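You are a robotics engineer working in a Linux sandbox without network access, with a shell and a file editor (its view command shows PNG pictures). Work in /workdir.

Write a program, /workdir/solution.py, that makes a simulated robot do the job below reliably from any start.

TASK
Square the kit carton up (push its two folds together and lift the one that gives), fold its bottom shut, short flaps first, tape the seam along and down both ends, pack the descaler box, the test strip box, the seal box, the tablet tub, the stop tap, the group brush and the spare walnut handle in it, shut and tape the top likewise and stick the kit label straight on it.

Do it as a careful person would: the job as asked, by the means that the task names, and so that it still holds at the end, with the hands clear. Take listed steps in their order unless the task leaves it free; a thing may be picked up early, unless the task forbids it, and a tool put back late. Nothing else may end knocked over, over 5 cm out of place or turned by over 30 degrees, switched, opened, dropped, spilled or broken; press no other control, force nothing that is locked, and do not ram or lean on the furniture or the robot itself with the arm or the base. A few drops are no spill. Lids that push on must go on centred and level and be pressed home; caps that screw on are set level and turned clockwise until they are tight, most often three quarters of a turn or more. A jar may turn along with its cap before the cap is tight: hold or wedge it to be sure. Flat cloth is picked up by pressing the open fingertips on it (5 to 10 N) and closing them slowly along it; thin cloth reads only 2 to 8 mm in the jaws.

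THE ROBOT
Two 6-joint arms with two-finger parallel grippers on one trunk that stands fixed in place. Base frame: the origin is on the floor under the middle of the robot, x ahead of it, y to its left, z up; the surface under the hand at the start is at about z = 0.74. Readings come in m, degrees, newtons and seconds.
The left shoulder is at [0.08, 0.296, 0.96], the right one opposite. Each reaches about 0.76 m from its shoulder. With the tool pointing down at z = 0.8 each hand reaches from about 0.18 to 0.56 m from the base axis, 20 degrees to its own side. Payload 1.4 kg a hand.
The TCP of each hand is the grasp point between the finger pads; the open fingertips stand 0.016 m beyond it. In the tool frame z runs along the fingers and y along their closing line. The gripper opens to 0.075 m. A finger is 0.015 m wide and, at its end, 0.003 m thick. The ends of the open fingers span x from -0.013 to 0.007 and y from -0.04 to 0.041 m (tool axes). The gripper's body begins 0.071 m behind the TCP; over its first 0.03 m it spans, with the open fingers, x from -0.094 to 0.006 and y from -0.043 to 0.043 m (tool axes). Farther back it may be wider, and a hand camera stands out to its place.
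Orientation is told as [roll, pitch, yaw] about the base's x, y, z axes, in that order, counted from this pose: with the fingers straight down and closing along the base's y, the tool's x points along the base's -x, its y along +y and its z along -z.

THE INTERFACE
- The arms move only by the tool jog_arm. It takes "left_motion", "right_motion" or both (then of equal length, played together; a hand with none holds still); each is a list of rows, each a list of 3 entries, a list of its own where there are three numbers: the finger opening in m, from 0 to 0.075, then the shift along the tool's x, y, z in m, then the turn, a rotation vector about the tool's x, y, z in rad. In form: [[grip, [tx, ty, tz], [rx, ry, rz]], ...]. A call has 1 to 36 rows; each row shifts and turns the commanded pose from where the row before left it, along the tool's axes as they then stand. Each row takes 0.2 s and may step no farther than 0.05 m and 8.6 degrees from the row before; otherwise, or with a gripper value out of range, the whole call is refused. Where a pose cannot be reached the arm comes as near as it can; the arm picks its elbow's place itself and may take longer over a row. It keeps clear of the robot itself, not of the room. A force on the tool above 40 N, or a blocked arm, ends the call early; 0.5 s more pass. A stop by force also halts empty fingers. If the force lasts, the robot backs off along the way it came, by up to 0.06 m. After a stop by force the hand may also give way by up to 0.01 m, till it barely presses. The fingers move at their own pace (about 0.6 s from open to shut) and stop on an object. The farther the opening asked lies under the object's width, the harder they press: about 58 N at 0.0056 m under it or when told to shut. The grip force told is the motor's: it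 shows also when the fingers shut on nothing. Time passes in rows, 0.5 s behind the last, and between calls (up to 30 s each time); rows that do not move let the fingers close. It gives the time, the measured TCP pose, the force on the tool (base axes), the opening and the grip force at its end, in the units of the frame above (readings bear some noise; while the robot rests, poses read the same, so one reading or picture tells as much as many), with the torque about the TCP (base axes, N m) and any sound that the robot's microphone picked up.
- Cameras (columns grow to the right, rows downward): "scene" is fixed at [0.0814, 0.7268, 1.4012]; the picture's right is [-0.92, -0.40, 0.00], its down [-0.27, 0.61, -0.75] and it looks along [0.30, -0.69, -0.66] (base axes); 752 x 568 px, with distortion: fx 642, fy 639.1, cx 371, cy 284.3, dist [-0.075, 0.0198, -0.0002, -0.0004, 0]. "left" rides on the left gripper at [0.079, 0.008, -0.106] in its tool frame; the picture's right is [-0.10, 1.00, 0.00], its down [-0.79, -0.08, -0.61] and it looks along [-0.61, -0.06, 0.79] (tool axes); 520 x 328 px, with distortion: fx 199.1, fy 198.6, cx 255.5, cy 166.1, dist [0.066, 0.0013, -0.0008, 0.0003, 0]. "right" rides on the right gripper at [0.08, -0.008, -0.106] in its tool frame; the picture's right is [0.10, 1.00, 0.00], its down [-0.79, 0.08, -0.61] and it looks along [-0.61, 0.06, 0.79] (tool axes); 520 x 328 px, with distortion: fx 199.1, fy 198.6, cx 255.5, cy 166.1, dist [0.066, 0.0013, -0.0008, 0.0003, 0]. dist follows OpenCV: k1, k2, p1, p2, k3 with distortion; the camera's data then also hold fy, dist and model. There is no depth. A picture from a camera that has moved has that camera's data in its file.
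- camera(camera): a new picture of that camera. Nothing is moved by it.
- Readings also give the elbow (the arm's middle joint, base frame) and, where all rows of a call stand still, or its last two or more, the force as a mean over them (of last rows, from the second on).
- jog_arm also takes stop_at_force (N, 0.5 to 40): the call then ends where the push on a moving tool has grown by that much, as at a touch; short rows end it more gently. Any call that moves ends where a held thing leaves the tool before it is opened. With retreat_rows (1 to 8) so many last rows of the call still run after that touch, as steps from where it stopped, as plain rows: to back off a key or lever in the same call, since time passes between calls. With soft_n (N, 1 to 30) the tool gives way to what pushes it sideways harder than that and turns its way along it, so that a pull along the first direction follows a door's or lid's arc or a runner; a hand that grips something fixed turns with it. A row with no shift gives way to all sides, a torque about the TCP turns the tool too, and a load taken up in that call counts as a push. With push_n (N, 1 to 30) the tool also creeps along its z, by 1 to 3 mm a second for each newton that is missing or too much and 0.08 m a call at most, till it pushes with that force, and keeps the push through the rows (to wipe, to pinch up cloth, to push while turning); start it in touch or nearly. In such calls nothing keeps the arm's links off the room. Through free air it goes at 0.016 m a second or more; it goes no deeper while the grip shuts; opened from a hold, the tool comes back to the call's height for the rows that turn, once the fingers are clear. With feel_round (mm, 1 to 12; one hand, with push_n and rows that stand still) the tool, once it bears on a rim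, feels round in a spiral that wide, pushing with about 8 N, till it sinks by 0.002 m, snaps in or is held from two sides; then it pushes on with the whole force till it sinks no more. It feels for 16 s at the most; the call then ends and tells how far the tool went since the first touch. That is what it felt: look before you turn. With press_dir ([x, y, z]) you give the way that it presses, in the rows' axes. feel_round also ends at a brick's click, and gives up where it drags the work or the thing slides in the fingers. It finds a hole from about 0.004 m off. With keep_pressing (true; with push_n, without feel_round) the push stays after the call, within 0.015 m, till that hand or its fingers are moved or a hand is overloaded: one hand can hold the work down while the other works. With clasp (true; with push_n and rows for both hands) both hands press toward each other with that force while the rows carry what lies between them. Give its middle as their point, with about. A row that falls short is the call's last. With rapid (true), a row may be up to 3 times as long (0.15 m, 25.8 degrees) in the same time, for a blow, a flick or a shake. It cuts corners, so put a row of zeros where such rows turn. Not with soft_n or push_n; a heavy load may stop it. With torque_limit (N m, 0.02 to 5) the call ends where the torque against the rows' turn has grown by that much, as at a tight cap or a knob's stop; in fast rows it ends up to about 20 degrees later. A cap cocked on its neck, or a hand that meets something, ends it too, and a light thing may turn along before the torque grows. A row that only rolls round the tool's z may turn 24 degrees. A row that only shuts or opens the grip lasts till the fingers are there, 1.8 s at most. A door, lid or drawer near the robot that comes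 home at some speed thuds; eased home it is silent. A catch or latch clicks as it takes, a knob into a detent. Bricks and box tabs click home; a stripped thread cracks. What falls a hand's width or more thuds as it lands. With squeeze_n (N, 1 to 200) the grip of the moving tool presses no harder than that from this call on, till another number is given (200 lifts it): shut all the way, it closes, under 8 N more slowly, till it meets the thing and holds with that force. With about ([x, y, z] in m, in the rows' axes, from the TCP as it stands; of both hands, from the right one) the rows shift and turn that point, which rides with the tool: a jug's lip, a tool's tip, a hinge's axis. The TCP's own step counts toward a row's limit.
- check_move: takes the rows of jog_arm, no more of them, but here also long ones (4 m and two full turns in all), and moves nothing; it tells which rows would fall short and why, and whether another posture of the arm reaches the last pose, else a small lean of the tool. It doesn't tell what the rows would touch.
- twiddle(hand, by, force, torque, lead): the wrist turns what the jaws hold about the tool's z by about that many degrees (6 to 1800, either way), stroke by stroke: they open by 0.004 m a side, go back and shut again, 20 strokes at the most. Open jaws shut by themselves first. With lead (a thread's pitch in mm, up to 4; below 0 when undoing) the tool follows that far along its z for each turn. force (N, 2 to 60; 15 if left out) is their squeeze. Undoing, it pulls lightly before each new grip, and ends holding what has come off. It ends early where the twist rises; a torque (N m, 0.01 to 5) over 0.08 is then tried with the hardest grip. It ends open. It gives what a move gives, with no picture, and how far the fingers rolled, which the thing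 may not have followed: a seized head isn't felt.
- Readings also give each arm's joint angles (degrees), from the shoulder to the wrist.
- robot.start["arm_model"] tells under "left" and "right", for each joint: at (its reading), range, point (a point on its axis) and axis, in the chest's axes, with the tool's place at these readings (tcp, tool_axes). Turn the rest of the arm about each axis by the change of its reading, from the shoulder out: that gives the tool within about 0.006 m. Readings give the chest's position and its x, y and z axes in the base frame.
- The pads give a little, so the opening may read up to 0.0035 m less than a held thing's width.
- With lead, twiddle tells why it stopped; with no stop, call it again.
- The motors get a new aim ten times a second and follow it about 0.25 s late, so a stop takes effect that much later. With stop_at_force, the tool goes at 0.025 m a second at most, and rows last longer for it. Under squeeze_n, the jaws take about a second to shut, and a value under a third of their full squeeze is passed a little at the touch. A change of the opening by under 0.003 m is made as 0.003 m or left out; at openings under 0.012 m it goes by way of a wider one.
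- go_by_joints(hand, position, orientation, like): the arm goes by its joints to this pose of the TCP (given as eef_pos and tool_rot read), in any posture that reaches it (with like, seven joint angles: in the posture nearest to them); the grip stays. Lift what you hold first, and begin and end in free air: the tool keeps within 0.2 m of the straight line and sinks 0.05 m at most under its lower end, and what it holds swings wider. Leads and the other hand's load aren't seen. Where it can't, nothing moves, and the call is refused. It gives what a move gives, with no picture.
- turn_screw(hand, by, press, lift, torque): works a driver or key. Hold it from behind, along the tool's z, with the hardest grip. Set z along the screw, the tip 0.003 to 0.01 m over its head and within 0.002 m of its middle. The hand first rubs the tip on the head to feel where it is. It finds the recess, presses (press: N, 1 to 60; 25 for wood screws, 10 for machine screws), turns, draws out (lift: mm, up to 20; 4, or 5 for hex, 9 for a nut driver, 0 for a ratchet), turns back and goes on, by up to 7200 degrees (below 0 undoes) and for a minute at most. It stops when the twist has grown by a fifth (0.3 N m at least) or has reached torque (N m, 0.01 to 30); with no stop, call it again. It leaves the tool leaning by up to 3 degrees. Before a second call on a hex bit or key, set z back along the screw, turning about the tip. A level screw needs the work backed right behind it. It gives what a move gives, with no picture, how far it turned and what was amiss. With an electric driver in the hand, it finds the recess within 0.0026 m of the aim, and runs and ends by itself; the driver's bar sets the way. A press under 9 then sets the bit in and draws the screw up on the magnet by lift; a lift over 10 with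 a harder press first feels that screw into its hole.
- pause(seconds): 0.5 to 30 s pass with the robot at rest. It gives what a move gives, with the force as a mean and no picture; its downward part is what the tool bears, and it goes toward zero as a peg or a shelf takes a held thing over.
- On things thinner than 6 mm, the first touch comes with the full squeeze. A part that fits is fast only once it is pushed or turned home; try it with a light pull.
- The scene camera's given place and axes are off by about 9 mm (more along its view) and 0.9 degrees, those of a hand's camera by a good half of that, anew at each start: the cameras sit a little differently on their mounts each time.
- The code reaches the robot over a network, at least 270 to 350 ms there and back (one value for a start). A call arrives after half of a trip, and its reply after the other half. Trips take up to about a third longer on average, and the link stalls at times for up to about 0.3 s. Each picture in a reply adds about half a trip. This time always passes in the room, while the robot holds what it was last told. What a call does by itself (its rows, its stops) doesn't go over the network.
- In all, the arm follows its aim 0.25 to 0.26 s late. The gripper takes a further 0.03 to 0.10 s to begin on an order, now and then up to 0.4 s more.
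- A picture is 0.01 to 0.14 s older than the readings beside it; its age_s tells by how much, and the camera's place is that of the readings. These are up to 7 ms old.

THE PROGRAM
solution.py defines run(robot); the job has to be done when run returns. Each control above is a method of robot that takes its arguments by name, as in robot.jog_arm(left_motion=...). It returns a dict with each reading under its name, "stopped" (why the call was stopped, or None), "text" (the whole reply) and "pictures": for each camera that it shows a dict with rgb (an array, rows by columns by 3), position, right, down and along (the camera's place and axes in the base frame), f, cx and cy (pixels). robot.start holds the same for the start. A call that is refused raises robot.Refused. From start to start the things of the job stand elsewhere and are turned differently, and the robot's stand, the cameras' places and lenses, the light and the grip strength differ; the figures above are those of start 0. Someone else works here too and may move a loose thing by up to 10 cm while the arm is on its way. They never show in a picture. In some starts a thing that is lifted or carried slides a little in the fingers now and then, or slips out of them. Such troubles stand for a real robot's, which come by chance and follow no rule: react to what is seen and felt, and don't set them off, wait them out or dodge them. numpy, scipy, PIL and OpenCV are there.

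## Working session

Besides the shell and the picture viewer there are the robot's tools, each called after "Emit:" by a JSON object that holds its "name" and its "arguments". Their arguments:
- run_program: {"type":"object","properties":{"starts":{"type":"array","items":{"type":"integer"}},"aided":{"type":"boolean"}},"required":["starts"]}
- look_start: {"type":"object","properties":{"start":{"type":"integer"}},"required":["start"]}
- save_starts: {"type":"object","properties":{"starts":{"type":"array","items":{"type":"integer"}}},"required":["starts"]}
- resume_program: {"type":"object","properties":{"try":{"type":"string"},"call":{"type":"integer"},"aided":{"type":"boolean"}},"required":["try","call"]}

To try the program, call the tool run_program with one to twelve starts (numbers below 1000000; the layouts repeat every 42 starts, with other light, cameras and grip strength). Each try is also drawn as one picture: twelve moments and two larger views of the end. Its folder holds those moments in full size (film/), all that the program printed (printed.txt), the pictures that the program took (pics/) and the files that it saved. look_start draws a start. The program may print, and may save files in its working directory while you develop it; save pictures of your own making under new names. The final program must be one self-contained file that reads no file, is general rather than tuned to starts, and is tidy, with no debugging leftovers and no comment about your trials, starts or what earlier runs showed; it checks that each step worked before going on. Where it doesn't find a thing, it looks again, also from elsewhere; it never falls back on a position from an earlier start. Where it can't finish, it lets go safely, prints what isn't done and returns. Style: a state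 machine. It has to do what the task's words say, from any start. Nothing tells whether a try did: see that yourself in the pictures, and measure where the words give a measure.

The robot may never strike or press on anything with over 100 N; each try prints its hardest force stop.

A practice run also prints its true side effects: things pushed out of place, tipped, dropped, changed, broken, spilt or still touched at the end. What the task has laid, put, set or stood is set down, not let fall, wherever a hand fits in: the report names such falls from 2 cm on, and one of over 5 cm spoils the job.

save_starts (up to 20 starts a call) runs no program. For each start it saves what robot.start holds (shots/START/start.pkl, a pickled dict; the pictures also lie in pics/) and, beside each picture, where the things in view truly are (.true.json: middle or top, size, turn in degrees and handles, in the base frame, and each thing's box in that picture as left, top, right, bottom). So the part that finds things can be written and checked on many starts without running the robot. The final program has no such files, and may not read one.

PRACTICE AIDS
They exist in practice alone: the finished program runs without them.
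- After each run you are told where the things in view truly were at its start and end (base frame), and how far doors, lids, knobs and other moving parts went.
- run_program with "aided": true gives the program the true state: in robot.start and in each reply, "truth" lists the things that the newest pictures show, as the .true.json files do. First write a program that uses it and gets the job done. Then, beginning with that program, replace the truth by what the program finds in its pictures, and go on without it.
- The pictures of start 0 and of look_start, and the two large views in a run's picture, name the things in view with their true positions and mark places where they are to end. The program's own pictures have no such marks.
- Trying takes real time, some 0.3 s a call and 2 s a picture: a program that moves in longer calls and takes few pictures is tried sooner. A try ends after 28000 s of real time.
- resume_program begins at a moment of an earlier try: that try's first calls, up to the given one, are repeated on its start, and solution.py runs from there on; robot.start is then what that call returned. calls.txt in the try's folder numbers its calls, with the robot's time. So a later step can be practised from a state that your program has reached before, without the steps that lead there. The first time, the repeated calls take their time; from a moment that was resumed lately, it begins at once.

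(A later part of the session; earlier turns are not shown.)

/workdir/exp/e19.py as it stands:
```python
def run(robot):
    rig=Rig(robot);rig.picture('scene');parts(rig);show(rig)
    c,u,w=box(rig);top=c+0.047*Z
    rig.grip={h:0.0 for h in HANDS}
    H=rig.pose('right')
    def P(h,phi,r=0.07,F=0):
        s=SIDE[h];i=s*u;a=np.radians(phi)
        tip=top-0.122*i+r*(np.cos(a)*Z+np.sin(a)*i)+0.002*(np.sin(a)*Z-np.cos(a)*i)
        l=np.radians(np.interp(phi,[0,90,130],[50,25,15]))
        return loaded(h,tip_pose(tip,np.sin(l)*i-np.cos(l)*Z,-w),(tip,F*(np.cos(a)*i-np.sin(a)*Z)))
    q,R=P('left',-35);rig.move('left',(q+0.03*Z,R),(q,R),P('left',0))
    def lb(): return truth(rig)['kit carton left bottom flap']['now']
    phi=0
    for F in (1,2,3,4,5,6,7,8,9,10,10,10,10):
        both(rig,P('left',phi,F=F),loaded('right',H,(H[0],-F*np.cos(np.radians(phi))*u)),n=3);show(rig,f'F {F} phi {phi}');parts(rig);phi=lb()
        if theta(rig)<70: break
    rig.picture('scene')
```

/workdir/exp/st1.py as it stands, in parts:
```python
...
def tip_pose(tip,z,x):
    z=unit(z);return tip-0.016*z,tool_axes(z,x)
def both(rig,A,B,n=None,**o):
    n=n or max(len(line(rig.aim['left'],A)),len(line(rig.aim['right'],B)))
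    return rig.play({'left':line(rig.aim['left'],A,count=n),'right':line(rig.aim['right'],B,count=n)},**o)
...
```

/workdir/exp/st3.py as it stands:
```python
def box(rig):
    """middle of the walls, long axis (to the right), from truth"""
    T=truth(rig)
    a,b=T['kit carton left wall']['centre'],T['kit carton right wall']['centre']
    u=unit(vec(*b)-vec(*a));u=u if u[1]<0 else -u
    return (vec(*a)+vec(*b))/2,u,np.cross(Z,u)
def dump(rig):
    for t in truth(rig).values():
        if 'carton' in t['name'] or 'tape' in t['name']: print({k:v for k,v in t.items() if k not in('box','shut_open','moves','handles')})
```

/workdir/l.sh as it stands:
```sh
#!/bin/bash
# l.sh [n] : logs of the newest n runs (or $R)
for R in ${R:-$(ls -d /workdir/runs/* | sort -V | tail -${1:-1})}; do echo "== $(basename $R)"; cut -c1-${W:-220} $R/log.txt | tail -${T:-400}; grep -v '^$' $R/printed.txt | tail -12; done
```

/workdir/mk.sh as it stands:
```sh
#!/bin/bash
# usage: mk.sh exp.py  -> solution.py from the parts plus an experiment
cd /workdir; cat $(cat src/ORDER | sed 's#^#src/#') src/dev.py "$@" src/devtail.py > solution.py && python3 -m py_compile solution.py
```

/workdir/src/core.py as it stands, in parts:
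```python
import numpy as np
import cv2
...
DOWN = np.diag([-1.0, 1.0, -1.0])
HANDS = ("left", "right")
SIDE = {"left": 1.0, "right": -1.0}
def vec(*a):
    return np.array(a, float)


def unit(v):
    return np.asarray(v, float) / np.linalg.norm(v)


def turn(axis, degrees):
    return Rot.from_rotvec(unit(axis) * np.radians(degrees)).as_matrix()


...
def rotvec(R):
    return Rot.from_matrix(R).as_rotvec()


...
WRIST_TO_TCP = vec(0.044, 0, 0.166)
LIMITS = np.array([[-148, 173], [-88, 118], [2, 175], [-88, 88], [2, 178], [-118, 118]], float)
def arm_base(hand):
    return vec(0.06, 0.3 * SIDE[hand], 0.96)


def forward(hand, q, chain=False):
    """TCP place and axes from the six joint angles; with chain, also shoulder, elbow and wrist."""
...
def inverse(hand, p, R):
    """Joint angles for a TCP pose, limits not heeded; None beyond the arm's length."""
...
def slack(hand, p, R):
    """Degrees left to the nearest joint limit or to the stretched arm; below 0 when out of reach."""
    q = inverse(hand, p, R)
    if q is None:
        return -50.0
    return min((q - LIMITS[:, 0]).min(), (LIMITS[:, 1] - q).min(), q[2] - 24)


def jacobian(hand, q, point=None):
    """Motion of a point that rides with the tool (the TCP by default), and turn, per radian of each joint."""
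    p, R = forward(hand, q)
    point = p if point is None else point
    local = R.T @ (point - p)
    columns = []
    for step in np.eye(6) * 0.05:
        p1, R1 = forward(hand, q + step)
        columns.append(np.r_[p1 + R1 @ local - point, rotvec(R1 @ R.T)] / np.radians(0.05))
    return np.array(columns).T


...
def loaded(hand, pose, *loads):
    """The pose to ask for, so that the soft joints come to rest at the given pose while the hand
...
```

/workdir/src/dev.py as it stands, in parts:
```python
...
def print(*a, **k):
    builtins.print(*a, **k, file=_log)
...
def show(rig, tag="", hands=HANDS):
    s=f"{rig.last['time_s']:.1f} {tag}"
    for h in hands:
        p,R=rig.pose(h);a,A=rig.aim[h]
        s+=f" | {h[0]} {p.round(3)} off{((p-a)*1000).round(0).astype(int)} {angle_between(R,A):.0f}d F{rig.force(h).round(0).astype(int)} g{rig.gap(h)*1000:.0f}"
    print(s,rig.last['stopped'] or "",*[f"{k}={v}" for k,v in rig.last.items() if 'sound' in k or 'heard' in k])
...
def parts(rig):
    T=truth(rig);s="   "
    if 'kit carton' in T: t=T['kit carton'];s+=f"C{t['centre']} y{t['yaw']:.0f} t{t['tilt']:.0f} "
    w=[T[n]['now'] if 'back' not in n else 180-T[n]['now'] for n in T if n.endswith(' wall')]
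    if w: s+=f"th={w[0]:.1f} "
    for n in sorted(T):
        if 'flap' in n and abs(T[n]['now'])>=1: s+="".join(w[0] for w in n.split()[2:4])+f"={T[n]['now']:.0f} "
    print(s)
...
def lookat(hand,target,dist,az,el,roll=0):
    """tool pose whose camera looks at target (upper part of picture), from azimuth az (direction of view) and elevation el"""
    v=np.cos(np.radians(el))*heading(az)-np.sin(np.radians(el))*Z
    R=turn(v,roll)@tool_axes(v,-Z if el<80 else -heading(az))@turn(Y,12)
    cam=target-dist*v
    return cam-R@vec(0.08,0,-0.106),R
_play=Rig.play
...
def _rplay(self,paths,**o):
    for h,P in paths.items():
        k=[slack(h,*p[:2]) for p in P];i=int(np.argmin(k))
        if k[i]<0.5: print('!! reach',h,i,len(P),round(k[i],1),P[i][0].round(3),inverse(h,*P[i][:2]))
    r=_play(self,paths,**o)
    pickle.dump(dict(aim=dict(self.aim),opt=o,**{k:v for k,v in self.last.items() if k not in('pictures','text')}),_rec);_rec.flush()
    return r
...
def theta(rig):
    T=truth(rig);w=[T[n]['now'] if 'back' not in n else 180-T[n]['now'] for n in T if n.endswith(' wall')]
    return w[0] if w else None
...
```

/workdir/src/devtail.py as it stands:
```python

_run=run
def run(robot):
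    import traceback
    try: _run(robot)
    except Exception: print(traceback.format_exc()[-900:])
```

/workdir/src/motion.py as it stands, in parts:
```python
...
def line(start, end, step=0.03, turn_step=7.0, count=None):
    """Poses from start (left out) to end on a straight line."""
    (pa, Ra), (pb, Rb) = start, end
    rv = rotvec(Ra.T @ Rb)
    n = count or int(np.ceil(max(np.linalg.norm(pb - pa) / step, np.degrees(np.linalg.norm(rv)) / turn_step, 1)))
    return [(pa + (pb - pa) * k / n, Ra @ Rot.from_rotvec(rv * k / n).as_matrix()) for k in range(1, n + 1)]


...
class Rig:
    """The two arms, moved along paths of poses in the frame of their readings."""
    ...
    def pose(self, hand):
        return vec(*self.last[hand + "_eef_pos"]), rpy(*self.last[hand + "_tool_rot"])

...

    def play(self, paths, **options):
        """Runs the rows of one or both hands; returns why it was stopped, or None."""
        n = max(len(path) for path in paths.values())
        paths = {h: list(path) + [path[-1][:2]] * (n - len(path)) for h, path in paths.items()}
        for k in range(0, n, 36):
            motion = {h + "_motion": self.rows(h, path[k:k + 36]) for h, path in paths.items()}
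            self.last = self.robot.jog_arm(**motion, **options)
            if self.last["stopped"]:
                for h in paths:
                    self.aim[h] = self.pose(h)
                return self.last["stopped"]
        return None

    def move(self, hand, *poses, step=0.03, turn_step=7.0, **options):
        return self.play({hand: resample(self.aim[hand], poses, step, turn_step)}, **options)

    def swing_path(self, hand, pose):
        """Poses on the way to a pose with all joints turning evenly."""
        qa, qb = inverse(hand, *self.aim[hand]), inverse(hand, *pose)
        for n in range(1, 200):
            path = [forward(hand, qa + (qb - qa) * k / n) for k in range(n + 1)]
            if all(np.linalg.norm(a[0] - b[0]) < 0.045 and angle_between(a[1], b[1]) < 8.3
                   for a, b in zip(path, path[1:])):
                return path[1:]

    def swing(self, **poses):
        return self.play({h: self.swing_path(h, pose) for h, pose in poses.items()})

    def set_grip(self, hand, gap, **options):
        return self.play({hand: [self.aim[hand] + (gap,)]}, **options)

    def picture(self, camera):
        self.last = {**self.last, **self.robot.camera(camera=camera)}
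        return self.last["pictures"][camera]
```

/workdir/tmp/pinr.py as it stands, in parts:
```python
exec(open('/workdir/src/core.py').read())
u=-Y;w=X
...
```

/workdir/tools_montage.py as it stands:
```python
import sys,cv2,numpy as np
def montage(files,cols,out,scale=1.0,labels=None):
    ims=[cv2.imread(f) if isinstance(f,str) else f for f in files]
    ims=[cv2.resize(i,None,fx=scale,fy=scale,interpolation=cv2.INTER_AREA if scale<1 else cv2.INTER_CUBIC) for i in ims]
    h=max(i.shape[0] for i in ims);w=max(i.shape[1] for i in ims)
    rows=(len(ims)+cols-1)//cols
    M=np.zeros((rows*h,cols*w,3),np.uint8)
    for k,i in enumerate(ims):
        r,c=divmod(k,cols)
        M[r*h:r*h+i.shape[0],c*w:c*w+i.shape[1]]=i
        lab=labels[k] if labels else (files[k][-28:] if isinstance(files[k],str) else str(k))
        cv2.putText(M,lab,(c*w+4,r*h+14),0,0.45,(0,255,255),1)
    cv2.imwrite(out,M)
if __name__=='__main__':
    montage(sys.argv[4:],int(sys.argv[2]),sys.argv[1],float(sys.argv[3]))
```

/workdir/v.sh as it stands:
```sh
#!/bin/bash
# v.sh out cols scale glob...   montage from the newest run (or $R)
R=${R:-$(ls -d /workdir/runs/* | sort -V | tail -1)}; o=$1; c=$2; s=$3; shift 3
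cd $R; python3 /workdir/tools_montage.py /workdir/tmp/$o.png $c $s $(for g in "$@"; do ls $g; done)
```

```bash
cd /workdir && python3 - <<'E'
s=open('exp/e19.py').read()
s=s[:s.index("    phi=0\n")]+'''    t=0
    for goal,F,hold in ((20,5,0),(45,5,0),(70,5,0),(90,5,0),(40,0,0),(90,4,10),(40,0,0),(105,4,0),(120,4,0),(135,4,0),(50,0,0),(135,4,10),(50,0,0)):
        A=np.linspace(t,goal,int(abs(goal-t)/6)+2)[1:];t=goal
        rig.play({'left':[P('left',a,F=F) for a in A],'right':[loaded('right',H,(H[0],-F*np.cos(np.radians(a))*u)) for a in A]});show(rig,f'phi {goal}');parts(rig)
        if theta(rig)<70: break
        if hold: rig.picture('scene');robot.pause(seconds=hold)
    rig.picture('scene')
'''
open('exp/e19.py','w').write(s)
E
./mk.sh exp/st1.py exp/st2.py exp/st3.py exp/e19.py
```

```text
(no output)
```

Emit:
{"name": "resume_program", "arguments": {"try": "runs/037_start14", "call": 64, "aided": true}}

```text
start 14: the program ran to its end; ended at 144 s after 5 calls; force stops 0; side effects: wk carton left bottom is still touched; wk carton back bottom is still touched; wk carton right bottom is still touched; picture: runs/039_start14/film.png
truly, at the start (base frame, m): kit carton middle [0.415, -0.025, 0.742], turned -90.0 degrees; descaler box middle [0.626, 0.173, 0.757], turned 66.0 degrees; kit carton inside top [0.37, -0.025, 0.828], turned -90.0 degrees; test strip box middle [0.344, 0.323, 0.751], turned -66.0 degrees; seal box middle [0.538, 0.19, 0.753], turned -97.0 degrees; tablet tub middle [0.43, 0.33, 0.759], turned 130.0 degrees; stop tap middle [0.59, 0.268, 0.758], turned 49.0 degrees; group brush middle [0.644, 0.07, 0.755], turned -170.0 degrees; spare walnut handle middle [0.637, -0.099, 0.754], turned 162.0 degrees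; kit label middle [0.645, -0.25, 0.815], turned -90.0 degrees; kit carton back bottom flap middle [0.321, -0.195, 0.752], turned to 0.0 degrees (shut 90.0, open 0.0); kit carton front bottom flap middle [0.321, -0.025, 0.742], turned to 0.0 degrees (shut 90.0, open 0.0); kit carton left bottom flap middle [0.325, 0.01, 0.749], turned to 0.0 degrees (shut 90.0, open 0.0); kit carton right bottom flap middle [0.325, -0.23, 0.745], turned to -0.0 degrees (shut 90.0, open 0.0); kit carton back wall middle [0.415, -0.195, 0.752], turned to 178.0 degrees (shut 90.0, open 0.0); kit carton left wall middle [0.415, 0.01, 0.749], turned to 2.0 degrees (shut 90.0, open 0.0)
truly, at the end (base frame, m): kit carton middle [0.233, -0.019, 0.876], turned -68.0 degrees; descaler box middle [0.626, 0.173, 0.757], turned 66.0 degrees; kit carton inside top [0.314, 0.013, 0.921], turned -68.0 degrees; test strip box middle [0.344, 0.323, 0.751], turned -66.0 degrees; seal box middle [0.54, 0.21, 0.753], turned -94.0 degrees; tablet tub middle [0.442, 0.302, 0.766], turned -177.0 degrees; stop tap middle [0.59, 0.268, 0.758], turned 49.0 degrees; group brush middle [0.644, 0.07, 0.755], turned -170.0 degrees; spare walnut handle middle [0.637, -0.099, 0.754], turned 162.0 degrees; kit label middle [0.645, -0.25, 0.815], turned -90.0 degrees; kit carton right bottom flap middle [0.364, -0.134, 0.966], turned to 2.9 degrees (shut 90.0, open 0.0); kit carton left bottom flap middle [0.276, 0.084, 0.966], turned to 8.9 degrees (shut 90.0, open 0.0); kit carton right wall middle [0.364, -0.136, 0.877], turned to 65.4 degrees (shut 90.0, open 0.0); kit carton back bottom flap middle [0.407, -0.026, 0.97], turned to -1.1 degrees (shut 90.0, open 0.0); kit carton left wall middle [0.276, 0.091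, 0.877], turned to 65.4 degrees (shut 90.0, open 0.0); kit carton back wall middle [0.407, -0.026, 0.877], turned to 114.6 degrees (shut 90.0, open 0.0)
truly, parts that move: kit carton back bottom flap turns from 90 (shut) to 0 (open) degrees: 0 at the start, -1.1 to 0.4 on the way, -1.1 at the end; kit carton front bottom flap turns from 90 (shut) to 0 (open) degrees: 0 at the start, 0 to 0.5 on the way, 0.5 at the end; kit carton left bottom flap turns from 90 (shut) to 0 (open) degrees: 0 at the start, -1.4 to 14.8 on the way, 8.9 at the end; kit carton right bottom flap turns from 90 (shut) to 0 (open) degrees: -0 at the start, -0 to 2.9 on the way, 2.9 at the end; kit carton back wall turns from 90 (shut) to 0 (open) degrees: 178 at the start, 114.6 to 178 on the way, 114.6 at the end; kit carton left wall turns from 90 (shut) to 0 (open) degrees: 2 at the start, 2 to 90.1 on the way, 65.4 at the end; kit carton right wall turns from 90 (shut) to 0 (open) degrees: 90.1 at the start, 65.4 to 90.1 on the way, 65.4 at the end
```

```bash
cd /workdir && W=250 ./l.sh; ./v.sh a 2 0.8 'pics/*scene.png'
```

```text
== 039_start14
   C[0.274, -0.003, 0.876] y-90 t90 th=90.1 lb=-1 
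135.6  | l [0.36  0.123 1.039] off[0 0 0] 0d F[1 0 0] g0 | r [ 0.361 -0.115  0.988] off[0 0 0] 0d F[1 1 0] g3 
141.3 phi 20 | l [0.361 0.107 1.001] off[ 2  8 -3] 2d F[3 4 2] g0 | r [ 0.361 -0.112  0.988] off[ -3 -21  -3] 5d F[ 2 -2  0] g3 
   C[0.274, -0.004, 0.877] y-89 t90 th=88.9 lb=15 rb=1 
143.1 phi 45 | l [0.356 0.085 0.983] off[-5  9  2] 2d F[1 4 3] g0 | r [ 0.363 -0.12   0.988] off[ -1 -23  -3] 5d F[ 1 -1  0] g3 
   C[0.233, -0.019, 0.876] y-68 t90 th=65.4 bb=-1 lb=9 rb=3 
```

```bash
cd /workdir
cat > exp/e20.py <<'E'
def run(robot):
    rig=Rig(robot);rig.picture('scene')
    c,u,w=box(rig);top=c+0.047*Z;G=0.045
    def P(h,phi,r=0.06,F=0,dz=0,out=0):
        s=SIDE[h];i=s*u;a=np.radians(phi)
        tip=top-(0.122+out)*i+r*(np.cos(a)*Z+np.sin(a)*i)+0.002*(np.sin(a)*Z-np.cos(a)*i)+dz*Z
        l=np.radians(np.interp(phi,[0,60,90,130],[15,22,25,25]))
        return loaded(h,tip_pose(tip+G/2*(np.cos(l)*i+np.sin(l)*Z),np.sin(l)*i-np.cos(l)*Z,-w),(tip,F*(np.cos(a)*i-np.sin(a)*Z)))
    rig.grip={h:G for h in HANDS}
    rig.swing(**{h:P(h,0,dz=0.05,out=0.1) for h in HANDS})
    both(rig,*[P(h,0,dz=0.05,out=0.015) for h in HANDS])
    both(rig,*[P(h,0,out=0.015) for h in HANDS]);show(rig,'ready');parts(rig)
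    t=0;Ff=lambda a:np.interp(a,[0,15],[1,5.5])
    for goal,k,hold in ((0,1,0),(10,1,0),(20,1,0),(30,1,0),(45,1,0),(70,1,0),(90,1,0),(50,0,0),(90,1,10),(50,0,0),(105,1,0),(120,1,0),(135,1,0),(60,0,0),(135,1,10),(60,0,0)):
        A=np.linspace(t,goal,int(abs(goal-t)/6)+2)[1:];t=goal
        rig.play({h:[P(h,a,F=k*Ff(a)) for a in A] for h in HANDS});show(rig,f'phi {goal}');parts(rig)
        if theta(rig)<60: break
        if hold: rig.picture('scene');robot.pause(seconds=hold)
    rig.picture('scene')
E
./mk.sh exp/st1.py exp/st2.py exp/st3.py exp/e20.py
```

```text
(no output)
```

Emit:
{"name": "resume_program", "arguments": {"try": "runs/033_start14", "call": 51, "aided": true}}

```text
start 14: the program ran to its end; ended at 126 s after 7 calls; force stops 0; side effects: wk carton left bottom is still touched; wk carton right bottom is still touched; picture: runs/040_start14/film.png
truly, at the start (base frame, m): kit carton middle [0.415, -0.025, 0.742], turned -90.0 degrees; descaler box middle [0.626, 0.173, 0.757], turned 66.0 degrees; kit carton inside top [0.37, -0.025, 0.828], turned -90.0 degrees; test strip box middle [0.344, 0.323, 0.751], turned -66.0 degrees; seal box middle [0.538, 0.19, 0.753], turned -97.0 degrees; tablet tub middle [0.43, 0.33, 0.759], turned 130.0 degrees; stop tap middle [0.59, 0.268, 0.758], turned 49.0 degrees; group brush middle [0.644, 0.07, 0.755], turned -170.0 degrees; spare walnut handle middle [0.637, -0.099, 0.754], turned 162.0 degrees; kit label middle [0.645, -0.25, 0.815], turned -90.0 degrees; kit carton back bottom flap middle [0.321, -0.195, 0.752], turned to 0.0 degrees (shut 90.0, open 0.0); kit carton front bottom flap middle [0.321, -0.025, 0.742], turned to 0.0 degrees (shut 90.0, open 0.0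); kit carton left bottom flap middle [0.325, 0.01, 0.749], turned to 0.0 degrees (shut 90.0, open 0.0); kit carton right bottom flap middle [0.325, -0.23, 0.745], turned to -0.0 degrees (shut 90.0, open 0.0); kit carton back wall middle [0.415, -0.195, 0.752], turned to 178.0 degrees (shut 90.0, open 0.0); kit carton left wall middle [0.415, 0.01, 0.749], turned to 2.0 degrees (shut 90.0, open 0.0)
truly, at the end (base frame, m): kit carton middle [0.274, 0.003, 0.876], turned -84.0 degrees; descaler box middle [0.626, 0.173, 0.757], turned 66.0 degrees; kit carton inside top [0.361, 0.013, 0.921], turned -84.0 degrees; seal box middle [0.54, 0.21, 0.753], turned -94.0 degrees; stop tap middle [0.59, 0.268, 0.758], turned 49.0 degrees; group brush middle [0.644, 0.07, 0.755], turned -170.0 degrees; spare walnut handle middle [0.637, -0.099, 0.754], turned 162.0 degrees; kit label middle [0.645, -0.25, 0.815], turned -90.0 degrees; kit carton left bottom flap middle [0.348, 0.12, 0.966], turned to 6.1 degrees (shut 90.0, open 0.0); kit carton right bottom flap middle [0.374, -0.111, 0.966], turned to 8.8 degrees (shut 90.0, open 0.0); kit carton right wall middle [0.374, -0.118, 0.876], turned to 83.7 degrees (shut 90.0, open 0.0); kit carton left wall middle [0.348, 0.125, 0.876], turned to 83.7 degrees (shut 90.0, open 0.0); kit carton back bottom flap middle [0.448, 0.003, 0.97], turned to 0.2 degrees (shut 90.0, open 0.0); kit carton front bottom flap middle [0.274, 0.003, 0.97], turned to -0.4 degrees (shut 90.0, open 0.0); kit carton back wall middle [0.448, 0.003, 0.876], turned to 96.3 degrees (shut 90.0, open 0.0); kit carton right top flap middle [0.374, -0.118, 0.787], turned to -0.0 degrees (shut 90.0, open 0.0)
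truly, parts that move: kit carton back bottom flap turns from 90 (shut) to 0 (open) degrees: 0 at the start, 0 to 1.1 on the way, 0.2 at the end; kit carton front bottom flap turns from 90 (shut) to 0 (open) degrees: 0 at the start, -0.4 to 0.5 on the way, -0.4 at the end; kit carton left bottom flap turns from 90 (shut) to 0 (open) degrees: 0 at the start, -0.1 to 10 on the way, 6.1 at the end; kit carton right bottom flap turns from 90 (shut) to 0 (open) degrees: -0 at the start, -0.1 to 8.8 on the way, 8.8 at the end; kit carton back wall turns from 90 (shut) to 0 (open) degrees: 178 at the start, 96.3 to 178 on the way, 96.3 at the end; kit carton left wall turns from 90 (shut) to 0 (open) degrees: 2 at the start, 2 to 83.7 on the way, 83.7 at the end; kit carton right wall turns from 90 (shut) to 0 (open) degrees: 79.1 at the start, 79.1 to 83.7 on the way, 83.7 at the end; kit carton left top flap turns from 90 (shut) to 0 (open) degrees: 0.9 at the start, 0.9 to 0.9 on the way, 0.9 at the end
```

```bash
cd /workdir && W=250 ./l.sh; ./v.sh a 2 0.8 'pics/*scene.png'
```

```text
== 040_start14
!! reach left 11 12 -1.4 [0.343 0.211 1.054] [ 7.4581 13.022  74.2511 89.4346 75.3577 12.8204]
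!! reach right 12 13 -8.1 [ 0.378 -0.2    1.054] [ 9.4432 25.5637 57.1108 96.1201 75.0474  4.6622]
!! reach left 0 3 -0.5 [0.345 0.183 1.054] [12.227  14.3742 72.5747 88.5293 75.6828 17.7344]
!! reach right 0 3 -7.2 [ 0.376 -0.172  1.054] [13.7731 26.093  56.3338 95.2168 75.182   9.1403]
121.1 ready | l [0.362 0.112 0.993] off[ 12 -14 -11] 21d F[4 1 4] g45 | r [ 0.383 -0.102  0.991] off[ 12  13 -13] 32d F[ 6 -2  4] g45 
   C[0.273, 0.011, 0.876] y-85 t90 th=80.4 bb=1 lb=2 rb=2 
122.9 phi 0 | l [0.363 0.104 0.992] off[ 11  -3 -13] 20d F[-2  4  3] g45 | r [ 0.388 -0.095  0.991] off[ 18   1 -14] 30d F[ 4 -4  2] g46 
   C[0.275, 0.008, 0.876] y-85 t90 th=82.4 bb=1 lb=10 rb=8 
125.2 phi 10 | l [0.362 0.105 0.992] off[0 0 0] 0d F[-4  4 -1] g46 | r [ 0.39  -0.096  0.993] off[0 0 0] 0d F[ 0 -3  0] g45 stopped in row 2 (left hand): the held thing left the tool; the commanded pose is now the measured one
   C[0.274, 0.003, 0.876] y-84 t90 th=83.6 lb=6 rb=9 
Traceback (most recent call last):
  File "solution.py", line 433, in run
    try: _run(robot)
         ~~~~^^^^^^^
  File "solution.py", line 425, in run
    rig.play({h:[P(h,a,F=k*Ff(a)) for a in A] for h in HANDS});show(rig,f'phi {goal}');parts(rig)
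    ~~~~~~~~^^^^^^^^^^^^^^^^^^^^^^^^^^^^^^^^^^^^^^^^^^^^^^^^^^
  File "solution.py", line 270, in _rplay
    r=_play(self,paths,**o)
  File "solution.py", line 205, in play
    self.last = self.robot.jog_arm(**motion, **options)
                ~~~~~~~~~~~~~~~~~~^^^^^^^^^^^^^^^^^^^^^
Refused: row 1 steps farther than a row can; nothing moved
```

```bash
cd /workdir && cat > exp/e21.py <<'E'
def run(robot):
    rig=Rig(robot)
    print(robot.start.keys())
    rig.move('left',(vec(0.38,0.22,1.0),DOWN));print(rig.last['text']);print(rig.last.keys())
    rig.move('left',(vec(0.38,0.22,1.1),DOWN));print(rig.last['text']);show(rig)
    rig.last=robot.jog_arm(left_motion=[[0.075,[0,0,0.02],[0,0,0]]]);print(rig.last['text']);show(rig)
    r=robot.go_by_joints(hand='left',position=[0.38,0.2,0.95],orientation=[0,0,0]);print(r['text']);rig.last=r;rig.aim['left']=(vec(0.38,0.2,0.95),DOWN);show(rig)
    rig.move('right',(vec(0.38,-0.1,0.95),DOWN))
    for g in (0.075,0.0):
      rig.grip={h:g for h in HANDS}
      for y in (0.1,0.08,0.07,0.06,0.05,0.04):
        rig.play({h:line(rig.aim[h],(vec(0.38,y*SIDE[h],0.95),DOWN),count=4) for h in HANDS});show(rig,f'{g} {y}');print(rig.last['text'][:200].split('time_s')[0])
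        if y==0.06: rig.picture('scene')
E
./mk.sh exp/e21.py
```

```text
(no output)
```

Emit:
{"name": "run_program", "arguments": {"starts": [14], "aided": true}}

```text
start 14: the program ran to its end; ended at 25 s after 19 calls; force stops 0; side effects: none; picture: runs/041_start14/film.png
truly, at the start (base frame, m): kit carton middle [0.415, -0.025, 0.742], turned -90.0 degrees; descaler box middle [0.626, 0.173, 0.757], turned 66.0 degrees; kit carton inside top [0.37, -0.025, 0.828], turned -90.0 degrees; test strip box middle [0.344, 0.323, 0.751], turned -66.0 degrees; seal box middle [0.538, 0.19, 0.753], turned -97.0 degrees; tablet tub middle [0.43, 0.33, 0.759], turned 130.0 degrees; stop tap middle [0.59, 0.268, 0.758], turned 49.0 degrees; group brush middle [0.644, 0.07, 0.755], turned -170.0 degrees; spare walnut handle middle [0.637, -0.099, 0.754], turned 162.0 degrees; kit label middle [0.645, -0.25, 0.815], turned -90.0 degrees; kit carton back bottom flap middle [0.321, -0.195, 0.752], turned to 0.0 degrees (shut 90.0, open 0.0); kit carton front bottom flap middle [0.321, -0.025, 0.742], turned to 0.0 degrees (shut 90.0, open 0.0); kit carton left bottom flap middle [0.325, 0.01, 0.749], turned to 0.0 degrees (shut 90.0, open 0.0); kit carton right bottom flap middle [0.325, -0.23, 0.745], turned to -0.0 degrees (shut 90.0, open 0.0); kit carton back wall middle [0.415, -0.195, 0.752], turned to 178.0 degrees (shut 90.0, open 0.0); kit carton left wall middle [0.415, 0.01, 0.749], turned to 2.0 degrees (shut 90.0, open 0.0)
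truly, at the end (base frame, m): kit carton middle [0.415, -0.025, 0.742], turned -90.0 degrees; descaler box middle [0.626, 0.173, 0.757], turned 66.0 degrees; kit carton inside top [0.37, -0.025, 0.828], turned -90.0 degrees; test strip box middle [0.344, 0.323, 0.751], turned -66.0 degrees; seal box middle [0.538, 0.19, 0.753], turned -97.0 degrees; tablet tub middle [0.43, 0.33, 0.759], turned 130.0 degrees; stop tap middle [0.59, 0.268, 0.758], turned 49.0 degrees; group brush middle [0.644, 0.07, 0.755], turned -170.0 degrees; spare walnut handle middle [0.637, -0.099, 0.754], turned 162.0 degrees; kit label middle [0.645, -0.25, 0.815], turned -90.0 degrees; kit carton left wall middle [0.415, 0.01, 0.749], turned to 2.0 degrees (shut 90.0, open 0.0); kit carton left bottom flap middle [0.325, 0.01, 0.749], turned to 0.0 degrees (shut 90.0, open 0.0); kit carton front bottom flap middle [0.321, -0.025, 0.742], turned to 0.0 degrees (shut 90.0, open 0.0); kit carton back wall middle [0.415, -0.195, 0.752], turned to 178.0 degrees (shut 90.0, open 0.0); kit carton back bottom flap middle [0.321, -0.195, 0.752], turned to 0.0 degrees (shut 90.0, open 0.0); kit carton left top flap middle [0.505, 0.01, 0.749], turned to 0.0 degrees (shut 90.0, open 0.0)
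truly, parts that move: kit carton back bottom flap turns from 90 (shut) to 0 (open) degrees: 0 at the start, 0 to 0 on the way, 0 at the end; kit carton front bottom flap turns from 90 (shut) to 0 (open) degrees: 0 at the start, 0 to 0 on the way, 0 at the end; kit carton left bottom flap turns from 90 (shut) to 0 (open) degrees: 0 at the start, 0 to 0 on the way, 0 at the end; kit carton right bottom flap turns from 90 (shut) to 0 (open) degrees: -0 at the start, -0 to -0 on the way, -0 at the end; kit carton back wall turns from 90 (shut) to 0 (open) degrees: 178 at the start, 178 to 178 on the way, 178 at the end; kit carton left wall turns from 90 (shut) to 0 (open) degrees: 2 at the start, 2 to 2 on the way, 2 at the end; kit carton right wall turns from 90 (shut) to 0 (open) degrees: 2 at the start, 2 to 2 on the way, 2 at the end; kit carton left top flap turns from 90 (shut) to 0 (open) degrees: 0 at the start, 0 to 0 on the way, 0 at the end
```

```bash
cd /workdir && W=500 ./l.sh | grep -v -E '^(left_|right_|chest|time_s)' ; ./v.sh a 2 1 'pics/*scene.png'
```

```text
== 041_start14
dict_keys(['stopped', 'text', 'time_s', 'left_eef_pos', 'left_tool_rot', 'left_contact_force', 'left_wrist_torque', 'left_finger_gap', 'left_gripper_force', 'left_joint angles', 'left_elbow', 'right_eef_pos', 'right_tool_rot', 'right_contact_force', 'right_wrist_torque', 'right_finger_gap', 'right_gripper_force', 'right_joint angles', 'right_elbow', 'chest position', 'chest axes', 'truth', 'pictures', 'arm_model'])
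left joints allow a turn about the tool's z of: [130.0, -110.0]
dict_keys(['stopped', 'text', 'time_s', 'left_eef_pos', 'left_tool_rot', 'left_contact_force', 'left_wrist_torque', 'left_finger_gap', 'left_gripper_force', 'left_joint angles', 'left_elbow', 'right_eef_pos', 'right_tool_rot', 'right_contact_force', 'right_wrist_torque', 'right_finger_gap', 'right_gripper_force', 'right_joint angles', 'right_elbow', "left joints allow a turn about the tool's z of", 'chest position', 'chest axes', 'truth', 'pictures'])
!! reach left 3 4 -50.0 [0.38 0.22 1.1 ] None
left hand out of reach, approached as far as the arm can: row 1 (row 1: joint 4 at its end (1 is at the shoulder); short by 0.012 m and 0.0 degrees)
left joints allow a turn about the tool's z of: [130.0, -110.0]
2.6  | l [0.38  0.219 1.014] off[  0  -1 -86] 1d F[-3  1 -1] g75 | r [ 0.259 -0.092  1.004] off[0 0 0] 0d F[-1  0  0] g75 
left joints allow a turn about the tool's z of: [130.0, -110.0]
3.7  | l [0.38  0.22  0.992] off[   0    0 -108] 0d F[ 4 -1  2] g75 | r [ 0.259 -0.092  1.004] off[0 0 0] 0d F[0 1 0] g75 
4.9  | l [0.38  0.2   0.952] off[0 1 2] 0d F[ 1 -1  1] g75 | r [ 0.259 -0.092  1.004] off[0 0 0] 0d F[0 0 0] g75 
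8.5 0.075 0.1 | l [0.38 0.1  0.95] off[0 0 0] 1d F[-3  1 -2] g75 | r [ 0.381 -0.098  0.951] off[1 2 1] 1d F[ 0 -1 -1] g75 

10.2 0.075 0.08 | l [0.38  0.08  0.951] off[1 0 1] 1d F[-3  2 -1] g75 | r [ 0.381 -0.08   0.951] off[1 0 1] 1d F[-1  0 -2] g75 

11.7 0.075 0.07 | l [0.381 0.075 0.951] off[0 0 0] 0d F[-1 -1  0] g75 | r [ 0.382 -0.075  0.951] off[0 0 0] 0d F[1 0 1] g75 stopped in row 4 (left hand): the arm was blocked (arm near the other arm); the commanded pose is now the measured one

12.8 0.075 0.06 | l [0.381 0.075 0.951] off[ 1 15  1] 1d F[0 0 0] g75 | r [ 0.381 -0.072  0.951] off[  1 -12   1] 1d F[0 0 0] g75 

14.5 0.075 0.05 | l [0.382 0.075 0.951] off[0 0 0] 0d F[0 0 0] g75 | r [ 0.382 -0.072  0.952] off[0 0 0] 0d F[1 0 1] g75 stopped in row 2 (left hand): the arm was blocked (arm near the other arm); the commanded pose is now the measured one

15.6 0.075 0.04 | l [0.382 0.075 0.951] off[0 0 0] 0d F[1 0 0] g75 | r [ 0.382 -0.072  0.951] off[0 0 0] 0d F[-1 -1 -1] g75 stopped in row 2 (left hand): the arm was blocked (arm near the other arm); the commanded pose is now the measured one

17.3 0.0 0.1 | l [0.379 0.099 0.949] off[-1 -1 -1] 1d F[ 3 -2  0] g0 | r [ 0.379 -0.1    0.948] off[-1  0 -1] 1d F[4 3 0] g0 

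19.0 0.0 0.08 | l [0.38  0.08  0.951] off[0 0 1] 0d F[-1  1 -1] g0 | r [ 0.38  -0.08   0.951] off[0 0 1] 1d F[-1 -1  0] g0 

20.6 0.0 0.07 | l [0.381 0.076 0.95 ] off[0 0 0] 0d F[1 0 0] g0 | r [ 0.381 -0.075  0.951] off[0 0 0] 0d F[1 0 1] g0 stopped in row 4 (left hand): the arm was blocked (arm near the other arm); the commanded pose is now the measured one

21.7 0.0 0.06 | l [0.381 0.076 0.95 ] off[ 1 16  0] 0d F[ 0 -1  1] g0 | r [ 0.38  -0.073  0.951] off[  0 -13   1] 1d F[-2 -1 -1] g0 

23.5 0.0 0.05 | l [0.38  0.076 0.95 ] off[0 0 0] 0d F[0 0 0] g0 | r [ 0.381 -0.073  0.951] off[0 0 0] 0d F[-1  0  0] g0 stopped in row 2 (left hand): the arm was blocked (arm near the other arm); the commanded pose is now the measured one

24.6 0.0 0.04 | l [0.38  0.076 0.95 ] off[0 0 0] 0d F[-1  0  0] g0 | r [ 0.381 -0.073  0.951] off[0 0 0] 0d F[1 0 1] g0 stopped in row 1 (left hand): the arm was blocked (arm near the other arm); the commanded pose is now the measured one
```

```bash
cd /workdir && cat > exp/e22.py <<'E'
def run(robot):
    rig=Rig(robot)
    def chk(A,B):
        rows={}
        for h,P in zip(HANDS,(A,B)):
            p,R=rig.aim[h];rows[h+'_motion']=[[0.0,(R.T@(P[0]-p)).tolist(),rotvec(R.T@P[1]).tolist()]]
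        return robot.check_move(**rows)
    rig.grip={h:0.0 for h in HANDS}
    rig.swing(**{h:(vec(0.38,0.15*SIDE[h],0.95),DOWN) for h in HANDS})
    for y in (0.08,0.07,0.05):
        r=chk((vec(0.38,y,0.95),DOWN),(vec(0.38,-y,0.95),DOWN));print(y,r.keys(),r['text'][:400])
    # show the right hand to the left camera from several sides
    T=vec(0.4,-0.08,0.9)
    rig.swing(left=lookat('left',T+0.1*Z,0.33,-90,15),right=(T,DOWN));rig.picture('left')
    rig.swing(right=(T,turn(Z,90)@DOWN));rig.picture('left')
    rig.set_grip('right',0.075);rig.picture('left');rig.picture('scene')
E
./mk.sh exp/e22.py
```

```text
(no output)
```

Emit:
{"name": "run_program", "arguments": {"starts": [14]}}

```text
start 14: the program ran to its end; ended at 14 s after 11 calls; force stops 0; side effects: none; picture: runs/042_start14/film.png
truly, at the start (base frame, m): kit carton middle [0.415, -0.025, 0.742], turned -90.0 degrees; descaler box middle [0.626, 0.173, 0.757], turned 66.0 degrees; kit carton inside top [0.37, -0.025, 0.828], turned -90.0 degrees; test strip box middle [0.344, 0.323, 0.751], turned -66.0 degrees; seal box middle [0.538, 0.19, 0.753], turned -97.0 degrees; tablet tub middle [0.43, 0.33, 0.759], turned 130.0 degrees; stop tap middle [0.59, 0.268, 0.758], turned 49.0 degrees; group brush middle [0.644, 0.07, 0.755], turned -170.0 degrees; spare walnut handle middle [0.637, -0.099, 0.754], turned 162.0 degrees; kit label middle [0.645, -0.25, 0.815], turned -90.0 degrees; kit carton back bottom flap middle [0.321, -0.195, 0.752], turned to 0.0 degrees (shut 90.0, open 0.0); kit carton front bottom flap middle [0.321, -0.025, 0.742], turned to 0.0 degrees (shut 90.0, open 0.0); kit carton left bottom flap middle [0.325, 0.01, 0.749], turned to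 0.0 degrees (shut 90.0, open 0.0); kit carton right bottom flap middle [0.325, -0.23, 0.745], turned to -0.0 degrees (shut 90.0, open 0.0); kit carton back wall middle [0.415, -0.195, 0.752], turned to 178.0 degrees (shut 90.0, open 0.0); kit carton left wall middle [0.415, 0.01, 0.749], turned to 2.0 degrees (shut 90.0, open 0.0)
truly, at the end (base frame, m): descaler box middle [0.626, 0.173, 0.757], turned 66.0 degrees; kit carton inside top [0.37, -0.025, 0.828], turned -90.0 degrees; test strip box middle [0.344, 0.323, 0.751], turned -66.0 degrees; group brush middle [0.644, 0.07, 0.755], turned -170.0 degrees; spare walnut handle middle [0.637, -0.099, 0.754], turned 162.0 degrees; kit label middle [0.645, -0.25, 0.815], turned -90.0 degrees; kit carton back wall middle [0.415, -0.195, 0.752], turned to 178.0 degrees (shut 90.0, open 0.0); kit carton left wall middle [0.415, 0.01, 0.749], turned to 2.0 degrees (shut 90.0, open 0.0); kit carton front bottom flap middle [0.321, -0.025, 0.742], turned to 0.0 degrees (shut 90.0, open 0.0); kit carton back bottom flap middle [0.321, -0.195, 0.752], turned to 0.0 degrees (shut 90.0, open 0.0); kit carton left bottom flap middle [0.325, 0.01, 0.749], turned to 0.0 degrees (shut 90.0, open 0.0); kit carton front top flap middle [0.509, -0.025, 0.742], turned to 0.0 degrees (shut 90.0, open 0.0); kit carton right wall middle [0.415, -0.23, 0.745], turned to 2.0 degrees (shut 90.0, open 0.0); kit carton back top flap middle [0.509, -0.195, 0.752], turned to 0.0 degrees (shut 90.0, open 0.0); kit carton left top flap middle [0.505, 0.01, 0.749], turned to 0.0 degrees (shut 90.0, open 0.0); kit carton right bottom flap middle [0.325, -0.23, 0.745], turned to -0.0 degrees (shut 90.0, open 0.0)
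truly, parts that move: kit carton back bottom flap turns from 90 (shut) to 0 (open) degrees: 0 at the start, 0 to 0 on the way, 0 at the end; kit carton front bottom flap turns from 90 (shut) to 0 (open) degrees: 0 at the start, 0 to 0 on the way, 0 at the end; kit carton left bottom flap turns from 90 (shut) to 0 (open) degrees: 0 at the start, 0 to 0 on the way, 0 at the end; kit carton right bottom flap turns from 90 (shut) to 0 (open) degrees: -0 at the start, -0 to -0 on the way, -0 at the end; kit carton back wall turns from 90 (shut) to 0 (open) degrees: 178 at the start, 178 to 178 on the way, 178 at the end; kit carton left wall turns from 90 (shut) to 0 (open) degrees: 2 at the start, 2 to 2 on the way, 2 at the end; kit carton right wall turns from 90 (shut) to 0 (open) degrees: 2 at the start, 2 to 2 on the way, 2 at the end; kit carton back top flap turns from 90 (shut) to 0 (open) degrees: 0 at the start, 0 to 0 on the way, 0 at the end
```

```bash
cd /workdir && W=500 ./l.sh | grep -v -E '^(left_|right_|chest|time_s)' ; cd runs/042*; ls pics; python3 - <<'E'
import cv2,glob,numpy as np
L=[cv2.resize(cv2.imread(f)[::-1,::-1][:,100:420],None,fx=1.8,fy=1.8,interpolation=cv2.INTER_CUBIC) for f in sorted(glob.glob('pics/*left.png'))[-3:]]
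cv2.imwrite('/workdir/tmp/a.png',np.hstack(L))
E
```

```text
== 042_start14
0.08 dict_keys(['stopped', 'text', 'every row is in reach', 'pictures']) every row is in reach
0.07 dict_keys(['stopped', 'text', 'left hand would fall short', 'pictures']) left hand would fall short: row 1 (row 1: the arm would meet the other arm; short by 0.009 m and 0.0 degrees; another posture of the arm reaches the last pose)
0.05 dict_keys(['stopped', 'text', 'left hand would fall short', 'right hand would fall short', 'pictures']) left hand would fall short: row 1 (row 1: the arm would meet the other arm; short by 0.029 m and 0.0 degrees; another posture of the arm reaches the last pose)
right hand would fall short: row 1 (row 1: the arm would meet the other arm; short by 0.02 m and 0.0 degrees; another posture of the arm reaches the last pose)
000_left.json
000_left.png
000_right.json
000_right.png
000_scene.json
000_scene.png
007_left.json
007_left.png
009_left.json
009_left.png
012_left.json
012_left.png
013_scene.json
013_scene.png
```

View /workdir/tmp/a.png

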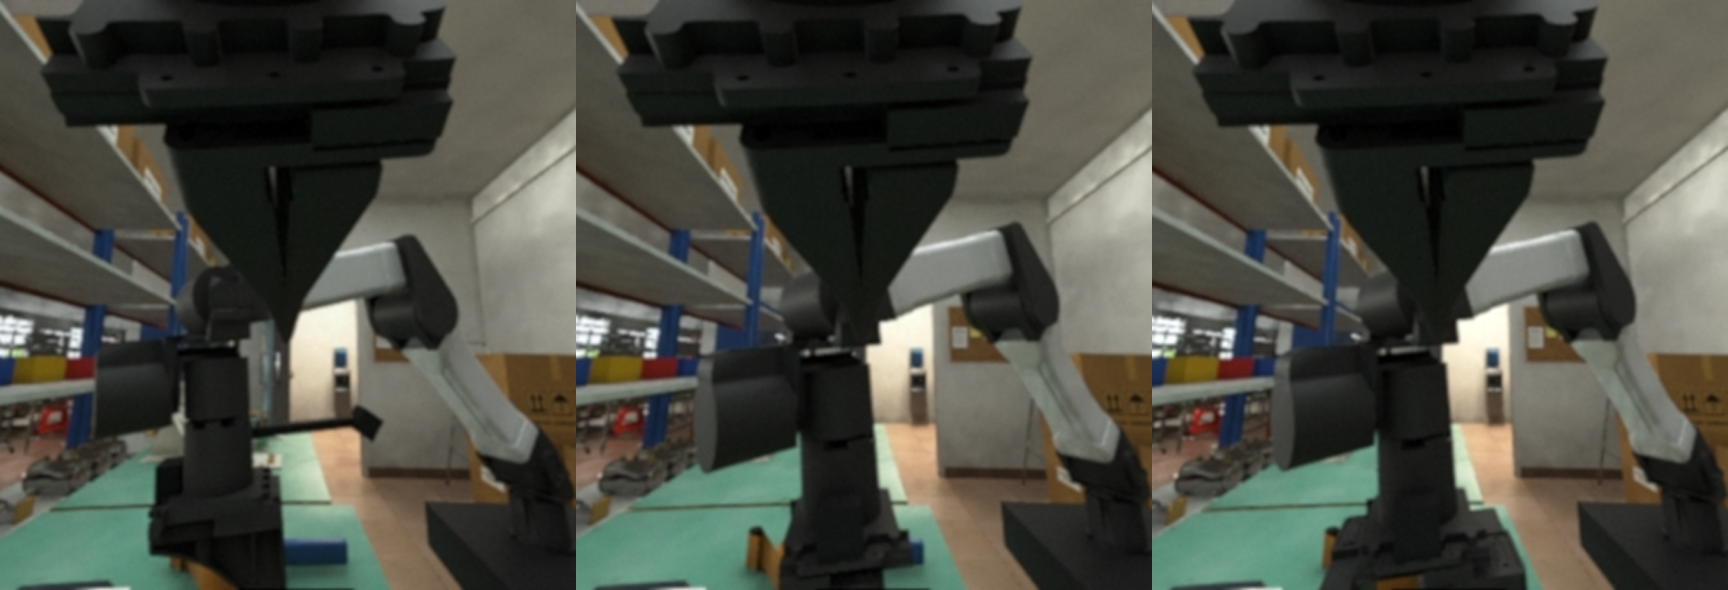

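```bash
cd /workdir
python3 - <<'E'
s=open('src/core.py').read()
s=s.replace('''def jacobian(hand''','''def within_reach(hand, pose):
    """The pose itself, or the nearest one that the joints allow; the place counts more than the turn."""
    p, R = pose[:2]
    if slack(hand, p, R) > 1.5:
        return pose
    low, high = LIMITS[:, 0] + 1.5, LIMITS[:, 1] - 1.5
    low[2] = 25.5
    q, inward = inverse(hand, p, R), p
    while q is None:
        inward = inward + 0.02 * unit(arm_base(hand) - (inward - R @ WRIST_TO_TCP))
        q = inverse(hand, inward, R)

    def miss(q):
        p1, R1 = forward(hand, q)
        return np.r_[(p1 - p) * 10, rotvec(R1 @ R.T)]
    q = least_squares(miss, np.clip(q, low + 0.01, high - 0.01), bounds=(low, high), xtol=1e-5).x
    return forward(hand, q) + tuple(pose[2:])


def jacobian(hand''')
open('src/core.py','w').write(s)
s=open('src/motion.py').read()
a=s.index('    def play(');b=s.index('    def move(')
s=s[:a]+'''    def steps(self, paths):
        """The paths made equally long, kept within reach and cut into steps that a row can take."""
        n = max(len(path) for path in paths.values())
        out = {h: [] for h in paths}
        at = dict(self.aim)
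        for k in range(n):
            to = {h: within_reach(h, path[k] if k < len(path) else path[-1][:2]) for h, path in paths.items()}
            count = max(len(line(at[h][:2], to[h][:2], 0.049, 8.5)) for h in paths)
            for h in paths:
                out[h] += [pose + tuple(to[h][2:]) for pose in line(at[h][:2], to[h][:2], count=count)]
            at.update(to)
        return out

    def play(self, paths, carrying=False, **options):
        """Runs the paths of one or both hands; returns why that was stopped, or None.
        Unless something is carried, a thing that leaves the fingers does not end the move."""
        paths = self.steps(paths)
        while paths[next(iter(paths))]:
            motion = {h + "_motion": self.rows(h, path[:36]) for h, path in paths.items()}
            self.last = self.robot.jog_arm(**motion, **options)
            stopped, done = self.last["stopped"], 36
            for h in paths:
                if stopped or f"{h} hand out of reach" in self.last["text"]:
                    self.aim[h] = self.pose(h)
            if stopped:
                if carrying or "left the tool" not in stopped:
                    return stopped
                done = int(re.search(r"row (\\d+)", stopped).group(1))
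            paths = {h: path[done:] for h, path in paths.items()}
            if paths[next(iter(paths))]:
                paths = self.steps(paths)
        return None

'''+s[b:]
s=s.replace("qa, qb = inverse(hand, *self.aim[hand]), inverse(hand, *pose)","qa, qb = (inverse(hand, *within_reach(hand, end)) for end in (self.aim[hand], pose))")
open('src/motion.py','w').write(s)
s=open('src/core.py').read()
s=s.replace("import numpy as np","import re\n\nimport numpy as np",1)
open('src/core.py','w').write(s)
s=open('src/dev.py').read()
s=s.replace("        if k[i]<0.5: print(","        if k[i]<-3: print(")
s=s.replace("    r=_play(self,paths,**o)\n","    r=_play(self,paths,**o)\n    if 'out of reach' in self.last['text']: print('!!',[l for l in self.last['text'].split('\\n') if 'out of reach' in l])\n")
open('src/dev.py','w').write(s)
E
./mk.sh exp/st1.py exp/st2.py exp/st3.py exp/e20.py
```

```text
(no output)
```

Emit:
{"name": "resume_program", "arguments": {"try": "runs/033_start14", "call": 51, "aided": true}}

```text
start 14: the program ran to its end; ended at 180 s after 25 calls; force stops 0; side effects: none; picture: runs/043_start14/film.png
truly, at the start (base frame, m): kit carton middle [0.415, -0.025, 0.742], turned -90.0 degrees; descaler box middle [0.626, 0.173, 0.757], turned 66.0 degrees; kit carton inside top [0.37, -0.025, 0.828], turned -90.0 degrees; test strip box middle [0.344, 0.323, 0.751], turned -66.0 degrees; seal box middle [0.538, 0.19, 0.753], turned -97.0 degrees; tablet tub middle [0.43, 0.33, 0.759], turned 130.0 degrees; stop tap middle [0.59, 0.268, 0.758], turned 49.0 degrees; group brush middle [0.644, 0.07, 0.755], turned -170.0 degrees; spare walnut handle middle [0.637, -0.099, 0.754], turned 162.0 degrees; kit label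 middle [0.645, -0.25, 0.815], turned -90.0 degrees; kit carton back bottom flap middle [0.321, -0.195, 0.752], turned to 0.0 degrees (shut 90.0, open 0.0); kit carton front bottom flap middle [0.321, -0.025, 0.742], turned to 0.0 degrees (shut 90.0, open 0.0); kit carton left bottom flap middle [0.325, 0.01, 0.749], turned to 0.0 degrees (shut 90.0, open 0.0); kit carton right bottom flap middle [0.325, -0.23, 0.745], turned to -0.0 degrees (shut 90.0, open 0.0); kit carton back wall middle [0.415, -0.195, 0.752], turned to 178.0 degrees (shut 90.0, open 0.0); kit carton left wall middle [0.415, 0.01, 0.749], turned to 2.0 degrees (shut 90.0, open 0.0)
truly, at the end (base frame, m): kit carton middle [0.289, -0.006, 0.876], turned -84.0 degrees; descaler box middle [0.626, 0.173, 0.757], turned 66.0 degrees; kit carton inside top [0.376, 0.003, 0.921], turned -84.0 degrees; seal box middle [0.54, 0.21, 0.753], turned -94.0 degrees; stop tap middle [0.59, 0.268, 0.758], turned 49.0 degrees; group brush middle [0.644, 0.07, 0.755], turned -170.0 degrees; spare walnut handle middle [0.637, -0.099, 0.754], turned 162.0 degrees; kit label middle [0.645, -0.25, 0.815], turned -90.0 degrees; kit carton left bottom flap middle [0.366, 0.078, 0.928], turned to 83.6 degrees (shut 90.0, open 0.0); kit carton right bottom flap middle [0.386, -0.078, 0.926], turned to 85.8 degrees (shut 90.0, open 0.0); kit carton front bottom flap middle [0.289, -0.006, 0.97], turned to -1.4 degrees (shut 90.0, open 0.0); kit carton left wall middle [0.363, 0.121, 0.876], turned to 87.7 degrees (shut 90.0, open 0.0); kit carton back bottom flap middle [0.464, 0.006, 0.97], turned to -1.5 degrees (shut 90.0, open 0.0); kit carton right wall middle [0.389, -0.121, 0.876], turned to 87.7 degrees (shut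 90.0, open 0.0); kit carton back wall middle [0.463, 0.006, 0.876], turned to 92.3 degrees (shut 90.0, open 0.0); kit carton left top flap middle [0.363, 0.121, 0.786], turned to 0.0 degrees (shut 90.0, open 0.0)
truly, parts that move: kit carton back bottom flap turns from 90 (shut) to 0 (open) degrees: 0 at the start, -9.7 to 0.4 on the way, -1.5 at the end; kit carton front bottom flap turns from 90 (shut) to 0 (open) degrees: 0 at the start, -13.6 to 0.5 on the way, -1.4 at the end; kit carton left bottom flap turns from 90 (shut) to 0 (open) degrees: 0 at the start, -0.1 to 138.4 on the way, 83.6 at the end; kit carton right bottom flap turns from 90 (shut) to 0 (open) degrees: -0 at the start, -0.1 to 141.8 on the way, 85.8 at the end; kit carton back wall turns from 90 (shut) to 0 (open) degrees: 178 at the start, 87.3 to 178 on the way, 92.3 at the end; kit carton left wall turns from 90 (shut) to 0 (open) degrees: 2 at the start, 2 to 92.7 on the way, 87.7 at the end; kit carton right wall turns from 90 (shut) to 0 (open) degrees: 79.1 at the start, 79.1 to 92.7 on the way, 87.7 at the end; kit carton left top flap turns from 90 (shut) to 0 (open) degrees: 0.9 at the start, 0 to 0.9 on the way, 0 at the end
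```

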